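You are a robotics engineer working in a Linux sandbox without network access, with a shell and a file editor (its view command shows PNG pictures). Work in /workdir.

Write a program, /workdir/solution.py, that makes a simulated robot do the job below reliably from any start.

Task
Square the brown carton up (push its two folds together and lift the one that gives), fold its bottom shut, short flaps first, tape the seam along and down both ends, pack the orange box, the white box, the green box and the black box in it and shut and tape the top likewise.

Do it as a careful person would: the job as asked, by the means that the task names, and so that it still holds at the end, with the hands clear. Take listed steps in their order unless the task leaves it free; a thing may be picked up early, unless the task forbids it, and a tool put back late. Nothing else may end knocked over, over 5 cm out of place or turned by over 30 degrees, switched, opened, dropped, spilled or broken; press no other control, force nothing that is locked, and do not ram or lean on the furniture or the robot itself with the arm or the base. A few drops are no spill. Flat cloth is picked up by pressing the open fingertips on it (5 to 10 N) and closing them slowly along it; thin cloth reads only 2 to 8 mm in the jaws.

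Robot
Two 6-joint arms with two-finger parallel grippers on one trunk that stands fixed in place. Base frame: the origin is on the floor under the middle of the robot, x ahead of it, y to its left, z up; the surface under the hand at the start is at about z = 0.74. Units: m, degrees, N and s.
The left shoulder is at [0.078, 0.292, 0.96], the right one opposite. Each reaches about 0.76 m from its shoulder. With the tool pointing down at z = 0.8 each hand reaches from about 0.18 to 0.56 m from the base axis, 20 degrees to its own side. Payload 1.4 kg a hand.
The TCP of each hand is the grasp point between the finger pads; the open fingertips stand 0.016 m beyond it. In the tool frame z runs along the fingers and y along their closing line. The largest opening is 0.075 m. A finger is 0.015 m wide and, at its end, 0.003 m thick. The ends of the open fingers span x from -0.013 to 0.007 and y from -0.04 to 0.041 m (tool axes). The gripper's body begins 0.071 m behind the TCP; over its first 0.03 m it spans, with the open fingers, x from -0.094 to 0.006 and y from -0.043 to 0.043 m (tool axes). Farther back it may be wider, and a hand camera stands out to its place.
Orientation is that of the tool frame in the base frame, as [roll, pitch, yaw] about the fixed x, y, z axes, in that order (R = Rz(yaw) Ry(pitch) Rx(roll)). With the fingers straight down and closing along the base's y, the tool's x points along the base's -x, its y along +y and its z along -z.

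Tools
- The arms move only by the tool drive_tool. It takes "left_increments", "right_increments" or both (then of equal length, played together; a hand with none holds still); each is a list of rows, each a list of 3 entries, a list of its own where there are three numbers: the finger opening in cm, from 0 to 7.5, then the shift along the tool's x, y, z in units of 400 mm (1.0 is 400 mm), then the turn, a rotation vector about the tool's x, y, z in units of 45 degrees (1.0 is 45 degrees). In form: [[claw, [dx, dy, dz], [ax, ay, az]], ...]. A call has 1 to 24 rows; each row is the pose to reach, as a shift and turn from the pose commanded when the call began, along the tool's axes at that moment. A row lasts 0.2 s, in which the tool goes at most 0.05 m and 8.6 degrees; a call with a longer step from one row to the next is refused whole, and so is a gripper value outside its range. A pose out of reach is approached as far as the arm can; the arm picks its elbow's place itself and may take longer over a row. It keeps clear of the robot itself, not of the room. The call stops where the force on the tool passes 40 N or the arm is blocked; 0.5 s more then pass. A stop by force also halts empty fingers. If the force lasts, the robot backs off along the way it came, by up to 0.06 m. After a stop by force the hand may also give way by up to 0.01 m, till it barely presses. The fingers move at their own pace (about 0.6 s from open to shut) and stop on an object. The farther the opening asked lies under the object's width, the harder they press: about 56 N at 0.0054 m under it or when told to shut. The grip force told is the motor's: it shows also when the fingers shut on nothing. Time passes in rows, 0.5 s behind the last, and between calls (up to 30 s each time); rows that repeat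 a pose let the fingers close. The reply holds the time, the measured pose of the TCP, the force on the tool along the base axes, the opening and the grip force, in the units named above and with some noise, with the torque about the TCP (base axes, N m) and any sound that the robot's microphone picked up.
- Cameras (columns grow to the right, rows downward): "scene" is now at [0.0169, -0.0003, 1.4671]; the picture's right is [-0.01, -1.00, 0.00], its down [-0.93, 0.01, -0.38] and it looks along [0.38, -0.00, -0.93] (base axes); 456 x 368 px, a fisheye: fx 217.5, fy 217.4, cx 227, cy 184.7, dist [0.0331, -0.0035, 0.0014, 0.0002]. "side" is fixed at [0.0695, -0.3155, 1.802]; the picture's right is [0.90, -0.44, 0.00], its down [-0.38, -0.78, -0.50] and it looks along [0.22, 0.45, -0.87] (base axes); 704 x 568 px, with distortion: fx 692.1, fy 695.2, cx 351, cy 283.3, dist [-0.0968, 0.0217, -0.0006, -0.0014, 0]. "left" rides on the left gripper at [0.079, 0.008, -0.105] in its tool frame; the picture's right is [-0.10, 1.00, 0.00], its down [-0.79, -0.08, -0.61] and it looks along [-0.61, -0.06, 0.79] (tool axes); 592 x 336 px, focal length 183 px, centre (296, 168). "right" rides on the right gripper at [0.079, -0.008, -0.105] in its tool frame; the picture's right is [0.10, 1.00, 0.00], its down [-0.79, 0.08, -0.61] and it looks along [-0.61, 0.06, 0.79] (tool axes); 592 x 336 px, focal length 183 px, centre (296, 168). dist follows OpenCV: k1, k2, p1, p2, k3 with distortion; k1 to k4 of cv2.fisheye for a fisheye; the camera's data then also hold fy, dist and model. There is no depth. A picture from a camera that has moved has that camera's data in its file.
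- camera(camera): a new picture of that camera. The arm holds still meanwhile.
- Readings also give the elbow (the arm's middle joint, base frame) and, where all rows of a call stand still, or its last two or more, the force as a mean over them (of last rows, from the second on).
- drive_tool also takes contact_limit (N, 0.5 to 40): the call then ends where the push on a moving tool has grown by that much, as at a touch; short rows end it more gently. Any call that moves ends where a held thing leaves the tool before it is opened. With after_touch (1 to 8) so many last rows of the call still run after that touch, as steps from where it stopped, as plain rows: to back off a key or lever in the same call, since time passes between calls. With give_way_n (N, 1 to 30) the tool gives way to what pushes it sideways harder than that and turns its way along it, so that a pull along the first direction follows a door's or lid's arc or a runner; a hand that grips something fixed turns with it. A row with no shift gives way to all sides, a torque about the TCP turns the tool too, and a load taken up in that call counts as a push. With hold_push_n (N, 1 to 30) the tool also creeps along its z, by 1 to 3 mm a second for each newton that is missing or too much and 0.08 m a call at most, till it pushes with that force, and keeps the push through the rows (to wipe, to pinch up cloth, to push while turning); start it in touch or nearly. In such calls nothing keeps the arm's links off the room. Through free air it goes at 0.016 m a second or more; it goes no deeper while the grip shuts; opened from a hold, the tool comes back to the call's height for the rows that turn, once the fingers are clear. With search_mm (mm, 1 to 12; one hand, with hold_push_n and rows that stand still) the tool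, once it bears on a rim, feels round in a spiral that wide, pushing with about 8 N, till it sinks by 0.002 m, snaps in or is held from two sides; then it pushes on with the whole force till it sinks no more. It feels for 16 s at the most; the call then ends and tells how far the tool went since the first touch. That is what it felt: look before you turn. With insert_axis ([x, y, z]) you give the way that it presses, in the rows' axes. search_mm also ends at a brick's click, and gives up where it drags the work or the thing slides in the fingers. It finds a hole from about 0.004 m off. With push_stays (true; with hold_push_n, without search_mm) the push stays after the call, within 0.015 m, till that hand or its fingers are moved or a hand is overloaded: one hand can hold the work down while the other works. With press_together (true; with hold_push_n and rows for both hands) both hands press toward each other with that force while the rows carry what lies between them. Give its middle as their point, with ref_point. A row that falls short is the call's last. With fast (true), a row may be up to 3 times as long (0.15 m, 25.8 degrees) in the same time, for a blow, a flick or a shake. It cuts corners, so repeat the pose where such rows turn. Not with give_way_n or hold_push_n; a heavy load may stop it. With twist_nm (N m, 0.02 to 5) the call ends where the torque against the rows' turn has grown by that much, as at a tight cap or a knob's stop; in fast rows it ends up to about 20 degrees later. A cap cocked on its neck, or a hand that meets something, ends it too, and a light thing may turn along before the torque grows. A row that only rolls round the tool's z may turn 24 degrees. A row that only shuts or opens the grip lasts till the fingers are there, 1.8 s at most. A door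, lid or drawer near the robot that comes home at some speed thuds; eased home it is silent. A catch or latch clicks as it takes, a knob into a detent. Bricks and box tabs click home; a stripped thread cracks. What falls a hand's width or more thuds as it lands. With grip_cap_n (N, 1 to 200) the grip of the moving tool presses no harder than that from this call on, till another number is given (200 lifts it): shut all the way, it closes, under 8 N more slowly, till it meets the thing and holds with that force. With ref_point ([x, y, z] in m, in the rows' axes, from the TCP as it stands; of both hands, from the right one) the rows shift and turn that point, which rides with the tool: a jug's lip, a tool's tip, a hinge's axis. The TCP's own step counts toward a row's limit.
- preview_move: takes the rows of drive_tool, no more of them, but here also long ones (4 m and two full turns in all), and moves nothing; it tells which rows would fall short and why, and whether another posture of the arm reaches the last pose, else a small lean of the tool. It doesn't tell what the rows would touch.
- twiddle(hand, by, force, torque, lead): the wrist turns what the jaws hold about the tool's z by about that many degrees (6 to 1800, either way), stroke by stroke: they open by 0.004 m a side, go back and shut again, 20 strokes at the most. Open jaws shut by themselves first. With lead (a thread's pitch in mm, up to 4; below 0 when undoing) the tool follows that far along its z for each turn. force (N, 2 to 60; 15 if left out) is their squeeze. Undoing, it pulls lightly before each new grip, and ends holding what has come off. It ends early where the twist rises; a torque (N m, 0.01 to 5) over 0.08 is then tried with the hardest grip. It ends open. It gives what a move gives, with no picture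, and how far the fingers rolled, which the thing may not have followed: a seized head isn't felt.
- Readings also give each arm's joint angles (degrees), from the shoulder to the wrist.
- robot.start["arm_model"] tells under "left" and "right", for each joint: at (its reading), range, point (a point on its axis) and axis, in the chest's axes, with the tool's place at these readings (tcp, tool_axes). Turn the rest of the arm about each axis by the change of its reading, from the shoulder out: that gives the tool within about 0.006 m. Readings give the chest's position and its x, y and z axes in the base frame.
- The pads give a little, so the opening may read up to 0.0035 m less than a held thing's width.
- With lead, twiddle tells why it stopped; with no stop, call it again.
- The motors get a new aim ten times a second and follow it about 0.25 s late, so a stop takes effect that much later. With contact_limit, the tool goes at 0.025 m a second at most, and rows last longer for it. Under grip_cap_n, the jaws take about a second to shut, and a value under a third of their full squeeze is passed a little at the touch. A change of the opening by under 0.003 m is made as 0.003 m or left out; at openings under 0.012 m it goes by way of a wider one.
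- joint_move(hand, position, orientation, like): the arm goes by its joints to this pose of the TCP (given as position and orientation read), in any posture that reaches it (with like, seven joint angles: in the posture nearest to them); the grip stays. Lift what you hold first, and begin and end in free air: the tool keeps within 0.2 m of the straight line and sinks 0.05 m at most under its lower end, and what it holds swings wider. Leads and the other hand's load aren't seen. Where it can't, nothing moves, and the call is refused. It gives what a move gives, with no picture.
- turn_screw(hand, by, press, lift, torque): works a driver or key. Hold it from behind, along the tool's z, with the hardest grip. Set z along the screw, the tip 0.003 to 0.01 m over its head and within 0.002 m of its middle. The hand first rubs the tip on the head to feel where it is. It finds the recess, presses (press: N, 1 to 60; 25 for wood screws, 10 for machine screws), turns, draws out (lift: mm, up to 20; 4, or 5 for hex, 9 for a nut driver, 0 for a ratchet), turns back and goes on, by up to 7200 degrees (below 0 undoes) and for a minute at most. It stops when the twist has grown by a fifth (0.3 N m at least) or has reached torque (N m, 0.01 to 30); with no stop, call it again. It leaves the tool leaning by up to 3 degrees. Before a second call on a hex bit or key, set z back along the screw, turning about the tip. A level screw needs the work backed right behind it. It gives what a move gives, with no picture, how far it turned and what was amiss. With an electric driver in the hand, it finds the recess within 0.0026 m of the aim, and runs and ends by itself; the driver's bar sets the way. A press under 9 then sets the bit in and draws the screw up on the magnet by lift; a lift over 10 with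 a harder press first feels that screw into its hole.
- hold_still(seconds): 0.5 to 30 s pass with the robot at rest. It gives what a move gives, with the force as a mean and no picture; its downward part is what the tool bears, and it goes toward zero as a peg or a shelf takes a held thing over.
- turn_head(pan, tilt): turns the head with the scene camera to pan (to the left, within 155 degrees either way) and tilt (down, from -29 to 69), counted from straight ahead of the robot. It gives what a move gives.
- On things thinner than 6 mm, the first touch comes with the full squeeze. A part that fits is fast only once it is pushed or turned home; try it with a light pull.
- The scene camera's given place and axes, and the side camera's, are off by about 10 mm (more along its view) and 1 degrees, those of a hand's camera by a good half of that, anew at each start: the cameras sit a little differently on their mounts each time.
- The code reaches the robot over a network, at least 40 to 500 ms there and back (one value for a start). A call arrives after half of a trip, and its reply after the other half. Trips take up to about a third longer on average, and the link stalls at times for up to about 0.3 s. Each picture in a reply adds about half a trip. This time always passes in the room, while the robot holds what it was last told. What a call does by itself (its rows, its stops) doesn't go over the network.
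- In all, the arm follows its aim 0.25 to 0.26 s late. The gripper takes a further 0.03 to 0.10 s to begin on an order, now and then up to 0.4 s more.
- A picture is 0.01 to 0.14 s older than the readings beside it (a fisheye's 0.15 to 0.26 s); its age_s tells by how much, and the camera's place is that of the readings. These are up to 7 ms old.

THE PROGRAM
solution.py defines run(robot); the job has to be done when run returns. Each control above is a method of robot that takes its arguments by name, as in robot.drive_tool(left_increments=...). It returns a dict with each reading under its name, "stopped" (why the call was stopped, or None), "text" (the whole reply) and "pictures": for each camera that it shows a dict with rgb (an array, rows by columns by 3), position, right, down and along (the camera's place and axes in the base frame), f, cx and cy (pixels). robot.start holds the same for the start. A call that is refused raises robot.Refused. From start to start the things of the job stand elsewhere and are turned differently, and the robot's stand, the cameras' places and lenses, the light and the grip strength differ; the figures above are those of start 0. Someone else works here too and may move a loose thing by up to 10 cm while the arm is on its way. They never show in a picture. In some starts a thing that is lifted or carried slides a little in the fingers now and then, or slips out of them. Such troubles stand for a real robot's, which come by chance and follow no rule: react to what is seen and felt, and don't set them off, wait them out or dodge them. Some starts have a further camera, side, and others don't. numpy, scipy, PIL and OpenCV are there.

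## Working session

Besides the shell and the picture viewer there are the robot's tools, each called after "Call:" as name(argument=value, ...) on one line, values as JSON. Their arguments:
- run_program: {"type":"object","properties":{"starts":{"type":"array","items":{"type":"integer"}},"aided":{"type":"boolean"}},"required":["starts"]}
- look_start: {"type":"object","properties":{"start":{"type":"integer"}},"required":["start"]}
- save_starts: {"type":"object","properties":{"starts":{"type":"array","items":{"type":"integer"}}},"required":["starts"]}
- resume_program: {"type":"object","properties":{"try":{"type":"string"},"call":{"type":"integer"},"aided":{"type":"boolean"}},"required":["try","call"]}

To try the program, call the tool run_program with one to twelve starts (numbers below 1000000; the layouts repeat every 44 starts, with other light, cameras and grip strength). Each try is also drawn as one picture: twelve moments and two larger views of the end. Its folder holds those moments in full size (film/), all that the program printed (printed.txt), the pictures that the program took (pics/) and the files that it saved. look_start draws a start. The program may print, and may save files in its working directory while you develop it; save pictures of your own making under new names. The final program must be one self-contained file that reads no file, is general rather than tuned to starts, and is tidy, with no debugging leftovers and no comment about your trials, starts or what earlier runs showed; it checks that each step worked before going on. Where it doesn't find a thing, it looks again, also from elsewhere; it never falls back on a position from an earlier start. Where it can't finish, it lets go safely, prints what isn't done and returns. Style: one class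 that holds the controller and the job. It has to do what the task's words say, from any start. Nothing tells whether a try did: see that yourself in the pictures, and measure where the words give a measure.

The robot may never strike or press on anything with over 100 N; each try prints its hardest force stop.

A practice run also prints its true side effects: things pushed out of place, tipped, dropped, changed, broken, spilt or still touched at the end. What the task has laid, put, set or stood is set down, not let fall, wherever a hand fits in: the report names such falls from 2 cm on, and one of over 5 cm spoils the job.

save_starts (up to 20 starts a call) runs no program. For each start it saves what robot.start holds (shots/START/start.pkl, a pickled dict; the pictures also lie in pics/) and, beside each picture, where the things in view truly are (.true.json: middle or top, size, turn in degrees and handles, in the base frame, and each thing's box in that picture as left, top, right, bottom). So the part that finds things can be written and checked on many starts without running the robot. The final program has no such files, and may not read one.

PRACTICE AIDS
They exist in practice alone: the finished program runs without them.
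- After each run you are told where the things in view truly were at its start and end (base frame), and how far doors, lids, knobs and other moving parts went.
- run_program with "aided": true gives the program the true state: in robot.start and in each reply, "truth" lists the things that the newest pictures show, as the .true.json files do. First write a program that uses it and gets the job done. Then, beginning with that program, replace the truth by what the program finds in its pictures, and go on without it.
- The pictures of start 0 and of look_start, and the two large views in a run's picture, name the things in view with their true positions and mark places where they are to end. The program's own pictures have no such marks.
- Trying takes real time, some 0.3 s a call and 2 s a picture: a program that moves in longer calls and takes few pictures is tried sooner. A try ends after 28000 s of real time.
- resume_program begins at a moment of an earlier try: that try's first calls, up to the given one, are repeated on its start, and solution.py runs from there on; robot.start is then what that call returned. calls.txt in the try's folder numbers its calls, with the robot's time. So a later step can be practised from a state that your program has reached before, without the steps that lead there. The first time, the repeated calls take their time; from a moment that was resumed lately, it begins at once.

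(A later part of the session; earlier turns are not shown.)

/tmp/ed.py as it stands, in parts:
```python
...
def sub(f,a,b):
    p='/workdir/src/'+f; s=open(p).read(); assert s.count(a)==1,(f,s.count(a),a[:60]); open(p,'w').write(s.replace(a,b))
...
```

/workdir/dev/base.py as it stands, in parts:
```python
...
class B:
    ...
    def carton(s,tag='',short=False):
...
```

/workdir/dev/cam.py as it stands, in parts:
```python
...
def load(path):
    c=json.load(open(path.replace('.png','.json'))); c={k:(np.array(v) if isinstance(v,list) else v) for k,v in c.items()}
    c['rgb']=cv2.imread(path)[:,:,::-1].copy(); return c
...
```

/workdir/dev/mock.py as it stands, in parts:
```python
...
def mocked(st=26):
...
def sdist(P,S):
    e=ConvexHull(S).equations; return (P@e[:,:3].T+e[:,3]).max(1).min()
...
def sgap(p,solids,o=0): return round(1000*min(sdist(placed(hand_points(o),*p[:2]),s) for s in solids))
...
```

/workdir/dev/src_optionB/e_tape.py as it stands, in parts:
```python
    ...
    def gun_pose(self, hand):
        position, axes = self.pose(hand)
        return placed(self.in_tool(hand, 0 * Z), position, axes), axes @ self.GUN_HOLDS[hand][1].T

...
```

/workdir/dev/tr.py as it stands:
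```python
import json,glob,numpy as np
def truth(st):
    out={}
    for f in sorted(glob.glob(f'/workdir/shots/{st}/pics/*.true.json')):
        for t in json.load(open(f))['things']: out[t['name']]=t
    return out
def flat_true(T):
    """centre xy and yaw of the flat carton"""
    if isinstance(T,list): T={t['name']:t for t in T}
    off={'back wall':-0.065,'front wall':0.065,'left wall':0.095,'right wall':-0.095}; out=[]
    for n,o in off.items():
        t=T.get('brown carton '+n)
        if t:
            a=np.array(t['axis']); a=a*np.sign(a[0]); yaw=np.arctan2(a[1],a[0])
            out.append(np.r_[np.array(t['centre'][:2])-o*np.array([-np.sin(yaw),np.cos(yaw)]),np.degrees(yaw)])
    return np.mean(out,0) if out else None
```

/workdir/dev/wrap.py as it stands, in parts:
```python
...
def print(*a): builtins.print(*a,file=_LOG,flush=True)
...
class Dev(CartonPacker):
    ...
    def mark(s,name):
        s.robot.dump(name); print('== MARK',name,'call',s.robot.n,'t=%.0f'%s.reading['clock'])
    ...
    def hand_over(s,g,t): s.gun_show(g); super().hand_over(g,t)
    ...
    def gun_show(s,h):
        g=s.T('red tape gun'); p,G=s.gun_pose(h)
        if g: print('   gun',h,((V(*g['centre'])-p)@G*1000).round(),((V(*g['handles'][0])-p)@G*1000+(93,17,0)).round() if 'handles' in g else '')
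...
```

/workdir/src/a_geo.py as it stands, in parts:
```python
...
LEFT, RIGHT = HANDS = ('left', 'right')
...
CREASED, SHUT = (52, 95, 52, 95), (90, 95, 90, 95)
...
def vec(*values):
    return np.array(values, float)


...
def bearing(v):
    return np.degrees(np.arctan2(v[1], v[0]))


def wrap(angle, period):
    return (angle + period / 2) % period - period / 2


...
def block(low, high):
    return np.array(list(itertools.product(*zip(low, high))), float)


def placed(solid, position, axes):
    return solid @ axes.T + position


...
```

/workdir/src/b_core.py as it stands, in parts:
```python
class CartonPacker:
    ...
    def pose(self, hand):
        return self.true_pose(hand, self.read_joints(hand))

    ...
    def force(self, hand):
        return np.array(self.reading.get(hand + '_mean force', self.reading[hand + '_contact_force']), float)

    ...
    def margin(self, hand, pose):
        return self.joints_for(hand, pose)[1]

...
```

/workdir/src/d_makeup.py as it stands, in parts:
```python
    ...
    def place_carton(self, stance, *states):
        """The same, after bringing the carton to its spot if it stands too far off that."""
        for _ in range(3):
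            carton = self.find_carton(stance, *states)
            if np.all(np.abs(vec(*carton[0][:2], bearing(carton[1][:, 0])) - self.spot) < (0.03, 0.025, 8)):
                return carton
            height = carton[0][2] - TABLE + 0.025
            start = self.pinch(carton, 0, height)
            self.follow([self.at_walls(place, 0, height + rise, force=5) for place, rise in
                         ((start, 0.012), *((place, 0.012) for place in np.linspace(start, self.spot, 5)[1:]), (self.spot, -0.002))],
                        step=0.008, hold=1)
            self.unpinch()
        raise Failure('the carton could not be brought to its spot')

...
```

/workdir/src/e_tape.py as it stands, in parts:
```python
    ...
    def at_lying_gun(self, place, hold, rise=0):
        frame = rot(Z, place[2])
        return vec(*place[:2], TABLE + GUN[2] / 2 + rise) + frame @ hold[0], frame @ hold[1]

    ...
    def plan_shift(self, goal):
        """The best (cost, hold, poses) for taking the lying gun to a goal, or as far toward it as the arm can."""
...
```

```bash
cd /workdir; cat src/f_boxes.py; cat dev/wrap.py; cat dev/mk2.sh
```

```text
    # ---- The boxes. A box's place is its (x, y, yaw, underside). ----

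    def find_row(self, view):
        """Places for the boxes side by side, on a bare stretch of the bench to the right of the mat."""
        places = level_grid(0.36, -0.48, TABLE, 80, 0.005)
        bare = is_colour(cv2.blur(sample(view['rgb'], project(view, places)), (3, 3)), 'grey')
        free = (cv2.blur(bare.astype(np.float32), (79, 25)) > 0.99) & (np.abs(places[..., 0] - 0.36) < 0.07)
        if not free.any():
            raise Failure('there is no room for the boxes')
        x, y, _ = min(places[free], key=lambda place: 3 * abs(place[0] - 0.41) + abs(place[1] + 0.42))
        return [vec(x, y + 0.115 - 0.08 * i, 0, TABLE) for i in range(len(BOXES))]

    def find_box(self, colour, view, guess, reach, turn=90):
        """A box's place in a picture, within some reach of a guess, or None."""
        found, score = fit_box(view, colour, guess, reach, turn)
        if score < (0.62 if colour == 'white' else 0.48):
            return None
        on_flat = self.flat is not None and np.all(np.abs(((found - self.flat) * (1, 1, 0)) @ rot(Z, self.flat[2])) < FLAT / 2)
        return vec(*found[:2], guess[2] + wrap(found[2] - guess[2], 180), TABLE + on_flat * FLAT[2])

    def find_boxes(self, colours):
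        """Finds boxes, by preference near where they were last."""
        def find(colour, view):
            places = [(self.boxes[colour], 0.14)] if colour in self.boxes else []
            found = (self.find_box(colour, view, *place) for place in places + [(vec(0.48, -0.03, 0, TABLE), 0.32)])
            return next((place for place in found if place is not None), None)
        view = self.look('scene')
        for colour in colours:
            place = find(colour, view)
            self.boxes[colour] = self.seek(colour + ' box', functools.partial(find, colour)) if place is None else place

    def take_stock(self):
        """Finds the things on the bench, and chooses where the boxes are to wait and where the carton is to stand."""
        self.find_flat()
        self.find_gun()
        self.gun_home = self.gun_place
        self.find_boxes(BOXES)
        view = self.look('scene')
        tote, score = locate(view, functools.partial(box_solids, size=TOTE), 'blue', (0.5, -0.32, 0), 0.15, 10)
        beyond = max(place[0] for place in self.boxes.values()) + 0.07
        self.fixtures = [((beyond + 0.5, 0, 0, TABLE), np.ones(3))] + [((*tote, TABLE), TOTE)] * int(score > 0.4)
        self.row = self.find_row(view)
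        self.spot = vec(0.39, np.clip(0, self.gun_place[1] - 0.42, self.gun_place[1] - 0.33), 26)

    def obstacles(self, without=None):
        things = [(place, BOX) for colour, place in self.boxes.items() if colour != without] + self.fixtures
        return things + [((*self.gun_place, TABLE), GUN)] + [((*self.flat, TABLE), FLAT)] * (self.flat is not None)

    def at_box(self, box, tilt, lean=0, back=0, height=0.014):
        """The pose of a hand that holds a box across, with its fingertips some way back from the box's middle."""
        frame = rot(Z, box[2])
        return tip_at(vec(*box[:2], box[3] + height) - back * frame[:, 0], frame @ rot(Y, -tilt) @ rot(X, lean) @ DOWN)

    def plan_grasp(self, colour, hands):
        """The best (cost, hand, box, tilt, lean, back, height) for picking a box up, or None if no hand can."""
        plans, obstacles = [], self.obstacles(colour)
        for hand, end, lean, tilt, back in itertools.product(hands, (0, 180), (0, -8, 8), range(0, 53, 4), (0, 0.012, 0.024, 0.034)):
            box = self.boxes[colour] + (0, 0, end, 0)
            hold = tilt, lean, back - 0.0002 * tilt, 0.014 + 0.001 * max(tilt - 44, 0)
            pose = self.at_box(box, *hold)
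            margin = min(self.margin(hand, (pose[0] + rise * Z, pose[1])) for rise in (0, 0.05))
            if margin > 1 and (gap := clearance(pose, 0.066, obstacles)) > 0.002:
                cost = (tilt / 50 + abs(lean) / 6 + 60 * back + (hand == LEFT) + max(1 - margin / 8, 0) * 3
                        + max(0.008 - gap, 0) * 400)
                plans.append((cost, hand, box, *hold))
        return min(plans, key=lambda plan: plan[0], default=None)

    def plan_turn(self, colour):
        """The best (cost, hand, poses) for drawing a box's near end round till it points at a hand, or None."""
        x, y, yaw, base = self.boxes[colour]
        plans, obstacles = [], self.obstacles(colour)
        for hand in HANDS:
            heading = bearing(vec(x, y) - arm_base(hand)[:2])
            for askew in wrap(yaw - heading, 180) + vec(0, -180, 180):
                if not 12 < abs(askew) < 115:
                    continue
                frame, side = rot(Z, heading + askew), np.sign(askew)
                pivot = vec(x, y, base + BOX[2] - 0.01) + 0.021 * frame[:, 0]
                for tilt, roll in itertools.product(range(10, 58, 4), (0, 90 * side * SIDE[hand])):
                    axes = facing(hand, 0, tilt, heading, roll)
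                    overhang = 0.01 * np.tan(np.radians(tilt + (14 if roll else 0)))

                    def finger(turn, gap):
                        out = BOX[1] / 2 + 0.006 + gap + overhang * abs(np.sin(np.radians(askew - turn)))
                        return (*tip_on(pivot + rot(Z, -turn) @ frame @ (-0.047, -side * out, 0), axes), 0)
                    poses = [finger(0, 0.006)] + [finger(turn, 0) for turn in np.linspace(0, askew - 5 * side, 8)]
                    margin = min(self.margin(hand, (poses[0][0] + rise * Z, axes)) for rise in (0, 0.04))
                    margin = min(margin, *(self.margin(hand, pose) for pose in poses))
                    if margin > 0 and (gap := min(clearance(pose, 0, obstacles) for pose in poses)) > 0:
                        reach = np.hypot(x - arm_base(hand)[0], y - arm_base(hand)[1])
                        cost = tilt / 30 + abs(askew) / 60 + 20 * reach + max(1 - margin / 8, 0) * 2 + max(0.008 - gap, 0) * 400
                        plans.append((cost, hand, poses))
        return min(plans, key=lambda plan: plan[0], default=None)

    def above(self, hand, pose):
        """A pose high over another, from which the hand can swing clear of what lies on the bench."""
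        return self.reaching(hand, lambda axes: (pose[0] + 0.12 * Z - 0.04 * pose[1][:, 2] * (1, 1, 0), axes), pose[1])

    def descend(self, hand, pose, gap):
        """Comes down from above to a pose, with a stop a gap short of it to get the position right."""
        self.move(**{hand: (pose[0] + (gap + 0.025) * Z, pose[1])})
        self.settle(**{hand: (pose[0] + gap * Z, pose[1])}, tolerance=0.002, tries=2)
        self.move(**{hand: pose[:2]}, step=0.007, hold=1)

    def withdraw(self, hand):
        self.move(**{hand: [self.shifted(hand, 0.05 * Z), self.above(hand, self.aim[hand])]}, step=0.03)

    def turn_box(self, hand, poses):
        self.swing(**{hand: (*self.above(hand, poses[0]), 0)})
        self.descend(hand, poses[0], 0.018)
        self.move(**{hand: poses}, step=0.006, hold=1)
        self.withdraw(hand)

    def holds_box(self, hand):
        return abs(self.opening(hand) - BOX[1] + 0.001) < 0.006

    def pick_box(self, colour, hand, box, *hold):
        """Picks a box up, after a last look at it from close by; tells if the hand holds it."""
        self.swing(**{hand: (*self.above(hand, self.at_box(box, *hold)), 6.6)}, hold=2)
        seen = self.find_box(colour, self.look(hand), box, 0.03, 20)
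        if seen is None or np.linalg.norm(seen[:2] - box[:2]) > 0.015 or abs(seen[2] - box[2]) > 18:
            return False
        self.descend(hand, self.at_box(seen, *hold), 0.027)
        self.grip(hand, 0)
        if not self.holds_box(hand):
            self.grip(hand, OPEN)
            self.withdraw(hand)
            return False
        self.move(**{hand: self.shifted(hand, 0.07 * Z)}, step=0.025)
        return True

    def set_box_down(self, colour, hand, places, tilt, lean, back, height):
        """Carries the held box, low and on the near side of the bench, to the best of some places and sets it down."""
        def merit(place):
            pose = self.at_box(place, tilt, 0, back, height)
            return min(self.margin(hand, pose) / 20, clearance(pose, 0.062, self.obstacles(colour)) / 0.01)
        place = max(places, key=merit)
        position, axes = self.at_box(place, tilt, 0, back, height - 0.001)
        self.swing(**{hand: (vec(position[0], np.clip(position[1], -0.14, 0.14), position[2] + 0.075), axes)})
        self.move(**{hand: (position + 0.075 * Z, axes)})
        self.release_box(hand, (position, axes))
        self.boxes[colour] = place

    def release_box(self, hand, pose):
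        self.descend(hand, pose, 0.012)
        self.grip(hand, 6.2, 3)
        self.withdraw(hand)

    def recover_box(self, colour, hand):
        """Lets go after a carry that was cut short, and notes where the box has to be looked for."""
        if self.holds_box(hand):
            self.lower(hand, 0.2, 6, 0.005)
        self.boxes[colour] = vec(*self.tip(hand)[:2], 0, TABLE)
        self.grip(hand, OPEN)
        self.withdraw(hand)

    def move_box(self, colour, hand, box, tilt, *hold):
        """Takes a box to the row, or to the top of the flat carton if it needs a better grasp; tells if it is in the row."""
        to_row = hand == RIGHT and tilt < 38
        if to_row:
            places = [slot for slot in self.row if all(np.linalg.norm(slot[:2] - other[:2]) > 0.06
                                                       for name, other in self.boxes.items() if name != colour)]
        else:
            frame, room = rot(Z, self.flat[2])[:2, :2], FLAT[:2] / 2 - 0.055
            relay = self.flat[:2] + frame @ np.clip(((0.38, -0.02) - self.flat[:2]) @ frame, -room, room)
            places = [vec(*relay, yaw, TABLE + FLAT[2]) for yaw in range(-40, 31, 10)]
        try:
            if self.pick_box(colour, hand, box, tilt, *hold):
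                self.set_box_down(colour, hand, places or self.row, tilt, *hold)
                return to_row
        except Stopped:
            self.recover_box(colour, hand)
        return False

    def line_boxes_up(self):
        """Clears the boxes off the mat into a row on the right, within reach for packing."""
        waiting = list(BOXES)
        for _ in range(24):
            self.find_boxes(waiting)
            relayed = [colour for colour in waiting if self.boxes[colour][3] > TABLE or self.boxes[colour][1] < -0.25]
            plans = {colour: plan for colour in relayed if (plan := self.plan_grasp(colour, [RIGHT]))}
            plans = plans or {colour: plan for colour in waiting if (plan := self.plan_grasp(colour, HANDS))}
            if plans:
                colour = min(plans, key=lambda colour: plans[colour][0])
                if self.move_box(colour, *plans[colour][1:]):
                    waiting.remove(colour)
            else:
                turns = [plan for plan in map(self.plan_turn, waiting) if plan]
                if not turns:
                    raise Failure(f'the {waiting[0]} box is out of reach')
                self.turn_box(*min(turns, key=lambda plan: plan[0])[1:])
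            self.park(*HANDS)
            if not waiting:
                self.fixtures = self.fixtures[1:]
                return
        raise Failure('the boxes could not be lined up')

    # Where the boxes go in the carton: along it, the height under them, and how far they lean as they are let go.
    BERTHS = ((-0.0625, 0.009, 18), (-0.001, 0.005, 0), (-0.064, 0.044, 20), (-0.001, 0.039, 0))

    def stow_box(self, carton, berth, hold):
        """Lowers the held box between the open flaps, across the carton, and lets it go where it touches down."""
        centre, frame = carton
        along, base, lean = berth
        place = centre * (1, 1, 0) + frame @ (along, -0.012, TABLE + base)
        position, axes = self.at_box(vec(*place[:2], bearing(frame[:, 1]), place[2]), *hold)
        edge, turn = place + BOX[1] / 2 * frame[:, 0], rot(frame[:, 1], lean)
        position, axes = edge + turn @ (position - edge), turn @ axes
        inward = 0.001 * lean * frame[:, 0]
        over = (position + inward) * (1, 1, 0) + (TABLE + 0.225) * Z
        over = self.reaching(RIGHT, lambda axes: (over, axes), axes, 3)
        self.move(right=self.shifted(RIGHT, (over[0][2] - self.aim[RIGHT][0][2]) * Z))
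        self.swing(right=over)
        self.settle(right=over, tolerance=0.002, tries=2)
        self.confirm_carton()
        self.move(right=(position + inward + 0.06 * Z, axes), step=0.02)
        self.settle(right=(position + inward / 3 + 0.04 * Z, axes), tolerance=0.002, tries=2)
        self.move(right=(position + 0.014 * Z, axes), step=0.01)
        self.lower(RIGHT, 0.021, 5)
        if not self.holds_box(RIGHT) or self.pose(RIGHT)[0][2] > position[2] + 0.014:
            raise Failure('a box did not go into its place')
        self.grip(RIGHT, 5.5, 3)
        self.move(right=[self.shifted(RIGHT, -0.04 * axes[:, 2]), (over[0] - 0.03 * Z, over[1])], step=0.015)

    def pack_box(self, colour, berth):
        carton, hold = self.place_carton(upright, ALL_UP), (10, 0, 0.015, 0.019)
        self.find_boxes([colour])
        x, y, yaw, base = self.boxes[colour]
        box = vec(x, y, wrap(yaw, 180), base)
        if not self.pick_box(colour, RIGHT, box, *hold):
            raise Failure(f'the {colour} box was missed')
        try:
            self.stow_box(carton, berth, hold)
        except Failure:
            if self.holds_box(RIGHT):
                self.back_off(RIGHT)
                self.swing(right=self.above(RIGHT, self.at_box(box, *hold)))
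                self.release_box(RIGHT, self.at_box(box, *hold))
            raise
        del self.boxes[colour]
        self.park(RIGHT)

# ---- dev wrapper ----
import builtins,pickle,base64,json,time,traceback
np.set_printoptions(precision=4,suppress=True,linewidth=220)
_LOG=open('log.txt','w')
def print(*a): builtins.print(*a,file=_LOG,flush=True)
RESUME=pickle.loads(base64.b64decode(RESUME_B64)) if RESUME_B64 else None
V=vec; _S=[]
def _logged(name,fmt):
    f=globals()[name]
    def g(*a,**k):
        r=f(*a,**k); t=fmt(r,*a,**k)
        if t: print('  ',t)
        return r
    globals()[name]=g
_logged('fit_carton',lambda r,v,sh,*a:'carton %s %.2f %s'%(r[0].round(3),r[1],getattr(sh,'keywords','')))
_logged('tape_cover',lambda r,*a:'cover %.2f'%r)
_logged('fit_box',lambda r,v,c,*a:_S[0].box_show(c,v,*r))
_logged('fit_outline',lambda r,b,x0,sp,c,*a:'calib %s'%r[1].sum(0) if len(x0)>9 else 'confirm %s %s'%((r[0]*(1000,1000,1)).round(),r[1][0]) if b.__name__=='moved' else 'gunfit %s %s'%(r[0].round(3),r[1][0]) if c=='red' else '')
class Proxy:
    def __init__(p,robot):
        p.robot=robot; p.n=RESUME['n'] if RESUME else 0; p.f=open('states.pkl','wb'); p.Refused=robot.Refused; p.start=robot.start
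        p.truth={}; p.note(robot.start); p.owner=None; p.j=open('calls.jsonl','w')
        if 'left_position' not in p.start: p.start=robot.hold_still(seconds=0.5); p.n+=1; p.note(p.start)
    def note(p,r):
        if r.get('truth'): p.truth={t['name']:t for t in r['truth']}
    def dump(p,step=None):
        pickle.dump({'n':p.n,'step':step,'vars':{k:v for k,v in vars(p.owner).items() if k not in('robot','reading','views')}},p.f); p.f.flush()
    def __getattr__(p,name):
        def call(**kw):
            p.n+=1
            r=getattr(p.robot,name)(**kw); p.note(r)
            p.j.write(json.dumps({'n':p.n,'name':name,'r':{k:v for k,v in r.items() if k not in('pictures','text')}},default=str)+'\n'); p.j.flush()
            if r.get('stopped'): print('#%d STOPPED'%p.n,r['stopped'][:110])
            for k in r:
                if 'out of reach' in k or (k=='heard' and set(r[k].split(', '))-{'rip','snap'}): print('#%d'%p.n,k[:25],str(r[k])[:150])
            return r
        return call
class Dev(CartonPacker):
    def __init__(s,robot):
        super().__init__(Proxy(robot)); s.robot.owner=s; s.views=[]; s.trace=[]; s.done=0; _S.append(s)
        if RESUME: vars(s).update(RESUME['vars'])
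    def T(s,name): return s.robot.truth.get(name)
    def mark(s,name):
        s.robot.dump(name); print('== MARK',name,'call',s.robot.n,'t=%.0f'%s.reading['clock'])
    def steps(s):
        def wrap_(i,name,f):
            def g():
                try: f()
                except Exception as e:
                    s.flush(); print('#%d FAILED'%s.robot.n,name,'|',str(e)[:90],'|','<'.join(x.name for x in traceback.extract_tb(e.__traceback__)[:0:-1])); s.show(); s.robot.dump('fail'); raise
                s.done=i+1; s.mark(name)
            return g
        names='calibrated stock lined squared stood bottom tape1 over orange white green black top tape2 home'.split()
        all_=[(n,wrap_(i,n,f)) for i,(n,(_,f)) in enumerate(zip(names,super().steps()))]
        return all_[s.done:names.index(globals().get('LAST','home'))+1]
    def play(s,rows,**kw):
        for h in rows:
            bad=min(min(*(q-RANGES[:,0]),*(RANGES[:,1]-q)) for q,c in rows[h])
            if bad<-1: print('!! joint limit',h,round(bad,1),[q.round() for q,c in rows[h] if min(*(q-RANGES[:,0]),*(RANGES[:,1]-q))==bad][0],'<'.join(x.name for x in traceback.extract_stack()[-2:-5:-1]))
        try: super().play(rows,**kw)
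        finally: s.robot.dump()
    def look(s,c):
        if c=='side':
            try: s.robot.camera(camera=c); s.robot.dump()
            except s.robot.Refused: pass
            return
        v=super().look(c); s.robot.dump()
        s.views.append(dict(v,rgb=v['rgb'].astype(np.uint8),n=s.robot.n,truth=dict(s.robot.truth),why=[x.name for x in traceback.extract_stack()[-8:-1]])); return v
    def draw(s,carton,*a,**k):
        try: return super().draw(carton,*a,**k)
        finally: h=str(s.reading.get('heard')); s.trace.append('%d,%d,%d/%d,%d'%(*(s.roller(carton)*1000).round(),*(s.force(RIGHT)@carton[1]).round()[::2])+'*'*('rip' in h)+'!'*('snap' in h))
    def flush(s):
        if s.trace: print('   tape',' '.join(s.trace)); s.trace=[]
    def cut_tape(s,c): s.flush(); s.mark('down'); n=s.robot.n; super().cut_tape(c); print('   cut',s.robot.n-n-2,s.heard)
    def start_tape(s,c): s.gun_show(RIGHT); s.mark('held'); super().start_tape(c)
    def hand_over(s,g,t): s.gun_show(g); super().hand_over(g,t)
    def pick_box(s,c,h,box,*hold): r=super().pick_box(c,h,box,*hold); print('   pick',c,h,np.round(hold,3),s.opening(h),r); return r
    def turn_box(s,*a): print('   turn'); super().turn_box(*a)
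    def stow_box(s,carton,*a):
        super().stow_box(carton,*a); c,F=carton
        if s.robot.truth: s.look(RIGHT); print('   in carton',*[(n,(((V(*t['centre'])-c*(1,1,0))@F-(0,0,0.757))*1000).round().astype(int).tolist(),round(wrap(t['yaw']-bearing(F[:,1]),180)),t['tilt']) for n in BOXES if (t:=s.T(n+' box')) and t['centre'][1]>-0.2])
    def push_long_flap(s,*a): super().push_long_flap(*a); s.show('long')
    def bear_down(s,h,*a): r=super().bear_down(h,*a); print('   bear',h,round(r*1000,1),s.force(h).round()); return r
    def push_short_flaps(s,*a): super().push_short_flaps(*a); s.show('short',())
    def gun_show(s,h):
        g=s.T('red tape gun'); p,G=s.gun_pose(h)
        if g: print('   gun',h,((V(*g['centre'])-p)@G*1000).round(),((V(*g['handles'][0])-p)@G*1000+(93,17,0)).round() if 'handles' in g else '')
    def box_show(s,c,v,p,sc):
        t=s.T(c+' box')
        if t:
            e=V(*(p[:2]-t['centre'][:2])*1000,wrap(p[2]-t['yaw'],180))
            if np.abs(e).max()>9 or sc<0.55: return 'see %s %s %s %.2f %s'%(c,v['camera'],e.round(),sc,'tilt %s'%t['tilt'] if t['tilt'] else '')
        elif sc<0.55: return 'see %s %s %s %.2f'%(c,v['camera'],p.round(3),sc)
    def show(s,t='',hands=HANDS):
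        c=s.T('brown carton') or {}
        if c or hands: print('#%d'%s.robot.n,t,*[f"{h[0]}{s.tip(h).round(3)} F{s.force(h).round()}" for h in hands],' '.join(sorted(f"{x['name'][13:].replace(' flap','').replace(' bottom','B').replace(' top','T')}={x['now']:.0f}" for x in s.robot.truth.values() if 'now' in x and abs(x['now'])>2 and 'left wall' not in x['name'] and 'back wall' not in x['name'])),c.get('centre',''),c.get('yaw',''),c.get('tilt',''))
def main(b): b.run()
def run(robot):
    b=Dev(robot)
    try: main(b)
    except BaseException: print(traceback.format_exc()[-900:])
    finally:
        b.robot.dump('end'); pickle.dump(b.views,open('views.pkl','wb'))
#!/bin/bash
# usage: mk2.sh [run call|mark] < body (defines main(b))
cd /workdir
python3 - "$@" > /tmp/res.py <<'P'
import sys,pickle,base64,glob
b=''
if len(sys.argv)>2:
    a=sys.argv[1].split("/"); d=glob.glob("/workdir/runs/%03d_start%s"%(int(a[0]),a[1] if len(a)>1 else "*"))[0]; f=open(d+'/states.pkl','rb'); got=None
    try:
        while True:
            x=pickle.load(f)
            if str(x['n'])==sys.argv[2] or x['step']==sys.argv[2]: got=x
    except EOFError: pass
    assert got; b=base64.b64encode(pickle.dumps(got)).decode(); print('resume',d.split('/')[-1],'call',got['n'],file=sys.stderr)
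print('RESUME_B64=%r'%b)
P
cat /tmp/res.py src/[a-y]_*.py dev/wrap.py - > solution.py
python3 -m py_compile solution.py
```

```bash
cd /workdir; cat dev/mock.py dev/dry2.py; cat dev/brief.sh; cat dev/ed.py
```

```text
exec(open('/workdir/dev/off.py').read())
def mocked(st=26):
    b=CartonPacker(Fake(st)); b.low=[]
    def play(rows,**k):
        for h in rows:
            m=min(min(*(q-RANGES[:,0]),*(RANGES[:,1]-q),inverse(h,*forward(h,q))[1]) for q,c in rows[h]); b.low.append((round(m,1),h,rows[h][-1][0].round()))
            p,R=forward(h,rows[h][-1][0]); b.command[h]=(p,R)
            b.reading=dict(b.reading); b.reading[h+'_position']=p; b.reading[h+'_orientation']=Rotation.from_matrix(R).as_euler('xyz',degrees=True)
    b.play=play; b.show=b.gun_show=b.look=b.wait=lambda *a:None; b.park(*HANDS)
    def rep(t): print(t,[min((x for x in b.low if x[1]==h),key=lambda x:x[0],default=None) for h in HANDS]); b.low.clear()
    b.rep=rep; return b
from scipy.spatial import ConvexHull
def sdist(P,S):
    e=ConvexHull(S).equations; return (P@e[:,:3].T+e[:,3]).max(1).min()
def hgap(pl,pr,ol=0,orr=0):
    a=min(sdist(placed(hand_points(ol),*pl[:2]),placed(s,*pr[:2])) for s in hand_solids(orr))
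    return round(1000*min(a,min(sdist(placed(hand_points(orr),*pr[:2]),placed(s,*pl[:2])) for s in hand_solids(ol))))
def sgap(p,solids,o=0): return round(1000*min(sdist(placed(hand_points(o),*p[:2]),s) for s in solids))
def plate(p): return sgap(p,[block((0,-0.4,0.86),(0.16,0.4,0.9))])
exec(open('/workdir/dev/mock.py').read())
def dry(y,x=0.39,yaw=26,gy=None):
    b=mocked(26); b.spot=vec(x,y,yaw); gy=gy or y+0.38; b.gun_home=vec(0.42,gy,8); b.low.clear(); out=[]
    for n in ('confirm_carton','wait'): setattr(b,n,lambda *a:None)
    def rep(t):
        out.append('%s %s'%(t,'/'.join('%d'%min((x[0] for x in b.low if x[1]==h),default=99) for h in HANDS))); 
        if V: b.rep(t)
        b.low.clear()
    def fc(stance,*s): b.solids=stance(x,y,yaw,0,s[0]); b.skew=0; return frame_of(b.solids,yaw)
    def plf(hand,carton,steadying):
        b.follow([{hand:b.at_long_flap(hand,carton,a,f,0.05),OTHER[hand]:steadying(f*np.cos(np.radians(a)))} for a,f in ((-10,0),(10,4),(20,6),(45,5),(60,5),(75,5),(90,5))])
    b.push_long_flap=plf; b.bear_down=lambda h,f,F:b.move(**{h:f(0)}) or 0
    b.find_carton=fc; b.find_tube=lambda:vec(np.clip(x,0.35,0.43),gy-0.31,0); b.opening=lambda h:0.022 if h==LEFT else 0.047
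    b.stand_up(); rep('stand'); b.fold_short_flaps(); rep('short')
    b.fold_short_flaps=lambda:None; b.fold_bottom(); rep('long')
    for stance in (on_flaps,upright):
        c=fc(stance,SHUT); b.hold_flaps(c); b.brace(c); rep('hold')
        b.swing(b.at_seam(c,vec(-0.13,0.1,0.13),15)); b.low.clear(); b.move([b.at_seam(c,vec(*p),l) for *p,l in ((-0.15,0.05,0.06,15),(-0.135,0,-0.015,15),(-0.111,0,0.06,15),(-0.04,0,0.06,15),(0.08,0,0.06,42),(0.12,0,0.06,42),(0.111,0,0.008,42))]); b.steer=0; b.cut_tape(c); rep('tape')
    b.park(*HANDS); b.roll_over(on_flaps); rep('roll')
    c=fc(upright,ALL_UP); b.lower=lambda h,*a:b.move(**{h:b.shifted(h,-0.014*Z)}); b.holds_box=lambda h:True
    for berth in b.BERTHS:
        b.swing(right=b.at_box(vec(0.38,-0.4,0,0.81),10,0,0.015,0.019)); b.stow_box(c,berth,(10,0,0.015,0.019))
    rep('pack'); b.park(*HANDS); b.fold_top(); rep('top')
    print(x,y,yaw,' | '.join(out))
V=False
if __name__=='__main__':
    for y in (-0.1,-0.07,-0.04,0,0.03): dry(y,gy={-0.1:0.23,-0.07:0.26,-0.04:0.29,0:0.38,0.03:0.45}[y])
    for x,yaw in ((0.36,26),(0.42,26),(0.39,18),(0.39,34)): dry(0,x,yaw)
#!/bin/bash
# brief.sh run-prefix : only the unusual lines of the logs
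for d in /workdir/runs/$1*; do echo "--- $(basename $d) $(tail -1 $d/calls.txt | cut -c1-40)"; python3 - $d/log.txt ${2:-230} <<'P'
import sys,re
L=open(sys.argv[1],errors='replace').read().split('\n'); out=[]; i=0
for i,l in enumerate(L):
    m=re.match(r'   carton \[(.*)\] ([\d.]+)',l)
    if m:
        grp=[float(x.group(2)) for k in range(max(i-1,0),min(i+2,len(L))) if (x:=re.match(r'   carton \[(.*)\] ([\d.]+)',L[k]))]
        if max(grp)>0.72 and (abs(float(m.group(1).split()[-1]))<4 or float(m.group(2))<max(grp)): continue
    m=re.match(r'   confirm \[(.*)\] \[(.*)\]',l)
    if m:
        a,b=map(int,m.group(2).split())
        if b>0.65*a and max(abs(float(x)) for x in m.group(1).split())<4: continue
    m=re.match(r'   gun \w+ \[(.*?)\]',l)
    if m and max(abs(float(x)) for x in m.group(1).split())<8: continue
    if re.match(r'== MARK|   pick.*True|   gunfit|   tape|   cover 1.00|   in carton|#\d+ (long|short)|   cut [0-4] |   turn|   bear|   calib|$',l): continue
    print(l[:int(sys.argv[2])])
P
done
import sys
def sub(f,a,b):
    p='/workdir/src/'+f; s=open(p).read(); assert s.count(a)==1,(f,s.count(a),a[:60]); open(p,'w').write(s.replace(a,b))
def cut(f,a,z,b):
    p='/workdir/src/'+f; s=open(p).read(); assert s.count(a)==1,(f,s.count(a),a[:60]); i=s.index(a); j=s.index(z,i+1) if z else len(s); open(p,'w').write(s[:i]+b+s[j:])
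```

```bash
cd /workdir; python3 - <<'P'
p='/workdir/dev/wrap.py'; s=open(p).read()
s=s.replace("*(s.force(RIGHT)@carton[1]).round()[::2])","*(s.force(LEFT)@carton[1]).round()[::2])")
s=s.replace("s.gun_show(RIGHT); s.mark('held')","s.gun_show(); s.mark('held')")
s=s.replace("    def hand_over(s,g,t): s.gun_show(g); super().hand_over(g,t)\n","    def plan_shift(s,goal):\n        r=super().plan_shift(goal); print('   shift',s.gun_place.round(3),'->',goal.round(3),'cost %.2f'%r[0],'hold',[i for i,h in enumerate(s.SHIFTING_HOLDS) if h is r[1]],len(r[2])); return r\n")
s=s.replace("""    def gun_show(s,h):
        g=s.T('red tape gun'); p,G=s.gun_pose(h)
""","""    def gun_show(s,h=LEFT):
        g=s.T('red tape gun'); p,R=s.pose(h); G=R@s.TAPING_HOLD[1].T; p=p-G@s.TAPING_HOLD[0]
""")
open(p,'w').write(s)
P
grep -n "bear_gun\|GUN_ASIDE\|at_far_flap\|gun_pose\|hand_over" -r src dev/wrap.py; cat dev/off.py | head -40; python3 - <<'P'
import json,glob
for s in range(44):
    f=glob.glob(f'/workdir/shots/{s}/pics/*scene*.true.json')+glob.glob(f'/workdir/shots/{s}/*scene*.true.json')
    T={}
    for g in glob.glob(f'/workdir/shots/{s}/**/*.true.json',recursive=True):
        d=json.load(open(g)); d=d if isinstance(d,list) else d.get('things',d)
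        for t in d: T[t['name']]=t
    g=T.get('red tape gun'); c=T.get('brown carton')
    print(s,g and (g['centre'][:2],g['yaw']),c and (c['centre'][:2],c['yaw']),end=' | ' if s%2==0 else '\n')
P
```

```text
# offline: exec the sources
import glob,pickle,sys,json
sys.path.insert(0,'/workdir/dev')
exec(''.join(open(f).read() for f in sorted(glob.glob('/workdir/src/[a-y]_*.py'))))
np.set_printoptions(precision=4,suppress=True,linewidth=220)
from tr import truth,flat_true
def save(p,im): cv2.imwrite(p,np.ascontiguousarray(np.clip(im,0,255).astype(np.uint8)[:,:,::-1]))
class Fake:
    def __init__(s,st): s.start=pickle.load(open(f'/workdir/shots/{st}/start.pkl','rb'))
    def camera(s,camera): return s.start
def rundir(n): return glob.glob('/workdir/runs/'+('%03d_start%d'%n if isinstance(n,tuple) else f'{int(n):03d}_*'))[0]
def views(n):
    vs=pickle.load(open(rundir(n)+'/views.pkl','rb'))
    for v in vs: v['rgb']=balanced(v['rgb'])
    return vs
def state(n,call=None):
    f=open(rundir(n)+'/states.pkl','rb'); got=None
    try:
        while True:
            x=pickle.load(f)
            if call is None or x['n']==call or x['step']==call: got=x
    except EOFError: pass
    b=CartonPacker(Fake(int(rundir(n).split('start')[1])%44)); vars(b).update(got['vars']); return b
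def draw(view,solids,k=2,colour=None,reach=3):
    im=view['rgb'].copy(); im[view['clear']==0]=im[view['clear']==0]*0.6+(60,0,60)
    im=cv2.resize(im,None,fx=k,fy=k,interpolation=cv2.INTER_CUBIC)
    if solids:
        w,n=outline(view,solids); px=project(view,w@np.concatenate(solids))
        off=find_edges(view,px,n,colour,reach) if colour and len(px) else np.zeros(len(px))
        for p,o in zip(px,off):
            cv2.circle(im,tuple(np.rint(((p+0.5)*k-0.5)*8).astype(int)),8,(255,255,0) if abs(o)<1.2 else (255,0,0),-1,shift=3)
    return im
def tile(ims,c):
    h=max(i.shape[0] for i in ims); w=max(i.shape[1] for i in ims); r=-(-len(ims)//c); W=np.zeros((r*h,c*w,3),np.float32)
    for k,i in enumerate(ims): W[k//c*h:k//c*h+i.shape[0],k%c*w:k%c*w+i.shape[1]]=i
    return W
def remask(b,v):
    if v['camera'] in HANDS:
        h=v['camera']; sol=[block((0.1, y, 0.86), (0.16, y + 0.1, 0.9)) for y in np.arange(-0.4, 0.35, 0.1)]+[placed(s,*forward(h,v['joints'])) for s in hand_solids(0.075)[:3]]
    else: sol=[block((0.1, y, 0.86), (0.16, y + 0.1, 0.9)) for y in np.arange(-0.4, 0.35, 0.1)]
0 None None | 1 ([0.411, 0.339], 12.0) None
2 ([0.391, 0.434], 12.0) None | 3 ([0.544, 0.373], 7.0) ([0.413, 0.095], -65.0)
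4 ([0.329, 0.432], 6.0) None | 5 ([0.488, 0.337], 10.0) None
6 ([0.447, 0.386], 4.0) ([0.365, 0.158], -68.0) | 7 ([0.428, 0.339], 6.0) None
8 ([0.482, 0.339], 12.0) None | 9 ([0.454, 0.295], 12.0) None
10 ([0.458, 0.383], 7.0) None | 11 ([0.493, 0.282], 6.0) None
12 ([0.45, 0.365], 3.0) None | 13 ([0.434, 0.371], -1.0) None
14 ([0.528, 0.328], 8.0) None | 15 ([0.47, 0.283], 9.0) None
16 ([0.458, 0.316], 3.0) None | 17 ([0.409, 0.379], 10.0) None
18 ([0.453, 0.385], 3.0) None | 19 ([0.509, 0.279], 10.0) None
20 None None | 21 ([0.459, 0.329], 10.0) None
22 ([0.521, 0.285], 11.0) None | 23 ([0.419, 0.287], 9.0) None
24 ([0.437, 0.377], 3.0) None | 25 ([0.39, 0.29], 7.0) None
26 ([0.409, 0.329], 10.0) None | 27 ([0.586, 0.325], -2.0) None
28 ([0.492, 0.292], 13.0) None | 29 ([0.489, 0.333], 6.0) None
30 ([0.434, 0.343], 5.0) None | 31 ([0.515, 0.376], 7.0) ([0.388, 0.063], -62.0)
32 ([0.372, 0.375], 5.0) None | 33 ([0.409, 0.329], 10.0) None
34 ([0.508, 0.435], 3.0) None | 35 ([0.459, 0.429], 10.0) None
36 ([0.497, 0.44], 0.0) None | 37 ([0.458, 0.231], 1.0) ([0.385, -0.056], -92.0)
38 None None | 39 ([0.455, 0.323], 2.0) None
40 ([0.423, 0.397], 9.0) None | 41 None None
42 ([0.463, 0.38], 3.0) None | 43 ([0.409, 0.379], 10.0) None
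```

```bash
cd /workdir; python3 - <<'P'
exec(open('/workdir/dev/ed.py').read())
sub('f_boxes.py',"self.spot = vec(0.39, np.clip(0, self.gun_place[1] - 0.42, self.gun_place[1] - 0.33), 26)","self.spot = vec(0.378, np.clip(-0.04, self.gun_place[1] - 0.47, self.gun_place[1] - 0.33), 25)")
sub('d_makeup.py',"< (0.03, 0.025, 8)):\n                return carton","< (0.022, 0.022, 6)):\n                return carton")
P
cat > dev/dry3.py <<'P'
exec(open('/workdir/dev/mock.py').read())
GUNS=[block((-0.153,-0.03,-0.016),(-0.02,-0.004,0.016)),block((-0.025,-0.0625,-0.029),(0.154,0.0625,0.029))]
def gpts(p,R,hold):
    G=R@hold[1].T; c=p-G@hold[0]
    return np.array([a+(b-a)*s for S in GUNS for a,b in itertools.combinations(placed(S,c,G),2) for s in np.linspace(0,1,7)])
def dry(gx,gy,gyaw,stance):
    b=mocked(26); y=np.clip(-0.04,gy-0.47,gy-0.33); b.spot=vec(0.378,y,25); b.gun_home=b.gun_place=vec(gx,gy,gyaw)
    b.solids=stance(*b.spot,0,CREASED); out=[]
    goal=vec(0.41,gy-0.05,-105)
    for rev in (0,1):
        g=b.gun_home if rev else goal
        for k in range(4):
            if np.hypot(*(b.gun_place-g)[:2])<0.02 and abs(wrap(b.gun_place[2]-g[2],360))<8: break
            try: cost,hold,poses=b.plan_shift(g)
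            except Failure as e: out.append(str(e)); break
            gap=min(sdist(gpts(p+0.015*Z,R,hold),S) for p,R in poses for S in b.solids); hg=min(sgap(p,b.solids,0.06) for p in poses)
            ymax=max(gpts(p,R,hold)[:,1].max() for p,R in poses)-gy; xmax=max(gpts(p,R,hold)[:,0].max() for p,R in poses)
            out.append('h%d n%d gap %d/%d y+%d x%d'%([i for i,h in enumerate(b.SHIFTING_HOLDS) if h is hold][0],len(poses),gap*1000,hg,ymax*1000,xmax*1000))
            b.gun_place=vec(*placed(-hold[0]@hold[1],*poses[-1])[:2],bearing((poses[-1][1]@hold[1].T)[:,0]))
        if not rev: out.append('tapemargin %s'%[round(b.margin(LEFT,b.at_lying_gun(b.gun_place,b.TAPING_HOLD,r))) for r in (0,0.13,0.2)])
    print(gx,gy,gyaw,' | '.join(out))
if __name__=='__main__':
  for g in ((0.329,0.432,6),(0.391,0.434,12),(0.497,0.44,0),(0.544,0.373,7),(0.586,0.325,-2),(0.509,0.279,10),(0.39,0.29,7),(0.458,0.231,1),(0.372,0.375,5),(0.45,0.365,3)): dry(*g,on_flaps)
P
python3 dev/dry3.py
```

```text
0.329 0.432 6 h0 n11 gap 125/209 y+94 x550 | h1 n13 gap 125/219 y+105 x481 | tapemargin [43, 19, 3] | h1 n9 gap 125/219 y+105 x550 | h0 n13 gap 160/216 y+78 x548
0.391 0.434 12 h0 n12 gap 121/199 y+99 x595 | h1 n13 gap 125/218 y+105 x480 | tapemargin [43, 19, 3] | h1 n8 gap 121/209 y+105 x593 | h0 n13 gap 139/199 y+93 x595
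0.497 0.44 0 h0 n11 gap 113/186 y+96 x664 | h1 n13 gap 117/211 y+105 x504 | tapemargin [43, 19, 3] | h1 n8 gap 113/196 y+105 x641 | h0 n13 gap 156/186 y+62 x664
0.544 0.373 7 h0 n12 gap 72/142 y+100 x704 | h1 n13 gap 71/174 y+105 x492 | tapemargin [48, 23, 8] | h1 n7 gap 72/146 y+105 x655 | h0 n13 gap 129/142 y+80 x704
0.586 0.325 -2 h0 n13 gap 35/121 y+105 x742 | tapemargin [50, 25, 10] | h0 n13 gap 35/121 y+105 x742
0.509 0.279 10 h0 n13 gap 5/91 y+105 x676 | tapemargin [52, 26, 11] | h0 n13 gap 5/91 y+105 x676
0.39 0.29 7 h0 n13 gap 6/113 y+105 x590 | tapemargin [51, 26, 11] | h0 n13 gap 6/113 y+105 x590
0.458 0.231 1 h0 n13 gap 4/102 y+105 x633 | tapemargin [46, 27, 11] | h0 n13 gap 4/102 y+105 x633
0.372 0.375 5 h0 n12 gap 78/175 y+100 x576 | h1 n13 gap 78/181 y+105 x478 | tapemargin [48, 23, 8] | h1 n7 gap 78/177 y+105 x566 | h0 n13 gap 80/175 y+75 x576
0.45 0.365 3 h0 n13 gap 66/156 y+105 x629 | tapemargin [48, 24, 8] | h0 n13 gap 66/156 y+105 x629
```

```bash
cd /workdir; cat > /tmp/d.py <<'P'
__name__='x'
exec(open('/workdir/dev/dry2.py').read())
for y,gy in ((-0.115,0.23),(-0.1,0.23),(-0.065,0.28),(-0.04,0.33),(-0.04,0.43),(-0.03,0.44)): dry(y,0.378,25,gy)
P
python3 /tmp/d.py; ls shots/37/pics shots/37
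```

```text
0.378 -0.115 25 stand 99/17 | short 6/18 | long 18/0 | hold 99/3 | tape 38/4 | hold 99/17 | tape 33/17 | roll 11/12 | pack 99/3 | top 6/6
0.378 -0.1 25 stand 99/17 | short 6/18 | long 18/4 | hold 99/4 | tape 36/5 | hold 99/18 | tape 32/18 | roll 12/14 | pack 99/3 | top 6/6
0.378 -0.065 25 stand 99/18 | short 8/17 | long 18/6 | hold 99/7 | tape 32/9 | hold 99/18 | tape 30/18 | roll 15/18 | pack 99/3 | top 6/7
0.378 -0.04 25 stand 99/18 | short 6/13 | long 18/6 | hold 99/9 | tape 29/11 | hold 99/18 | tape 28/18 | roll 18/18 | pack 99/1 | top 7/6
0.378 -0.04 25 stand 99/18 | short 6/13 | long 18/6 | hold 99/9 | tape 29/11 | hold 99/18 | tape 28/18 | roll 18/18 | pack 99/1 | top 7/6
0.378 -0.03 25 stand 99/18 | short 6/11 | long 18/6 | hold 99/9 | tape 28/12 | hold 99/18 | tape 27/18 | roll 18/18 | pack 99/0 | top 6/6
shots/37:
pics
start.pkl

shots/37/pics:
000_left.json
000_left.png
000_left.true.json
000_right.json
000_right.png
000_right.true.json
000_scene.json
000_scene.png
000_scene.true.json
000_side.json
000_side.png
000_side.true.json
```

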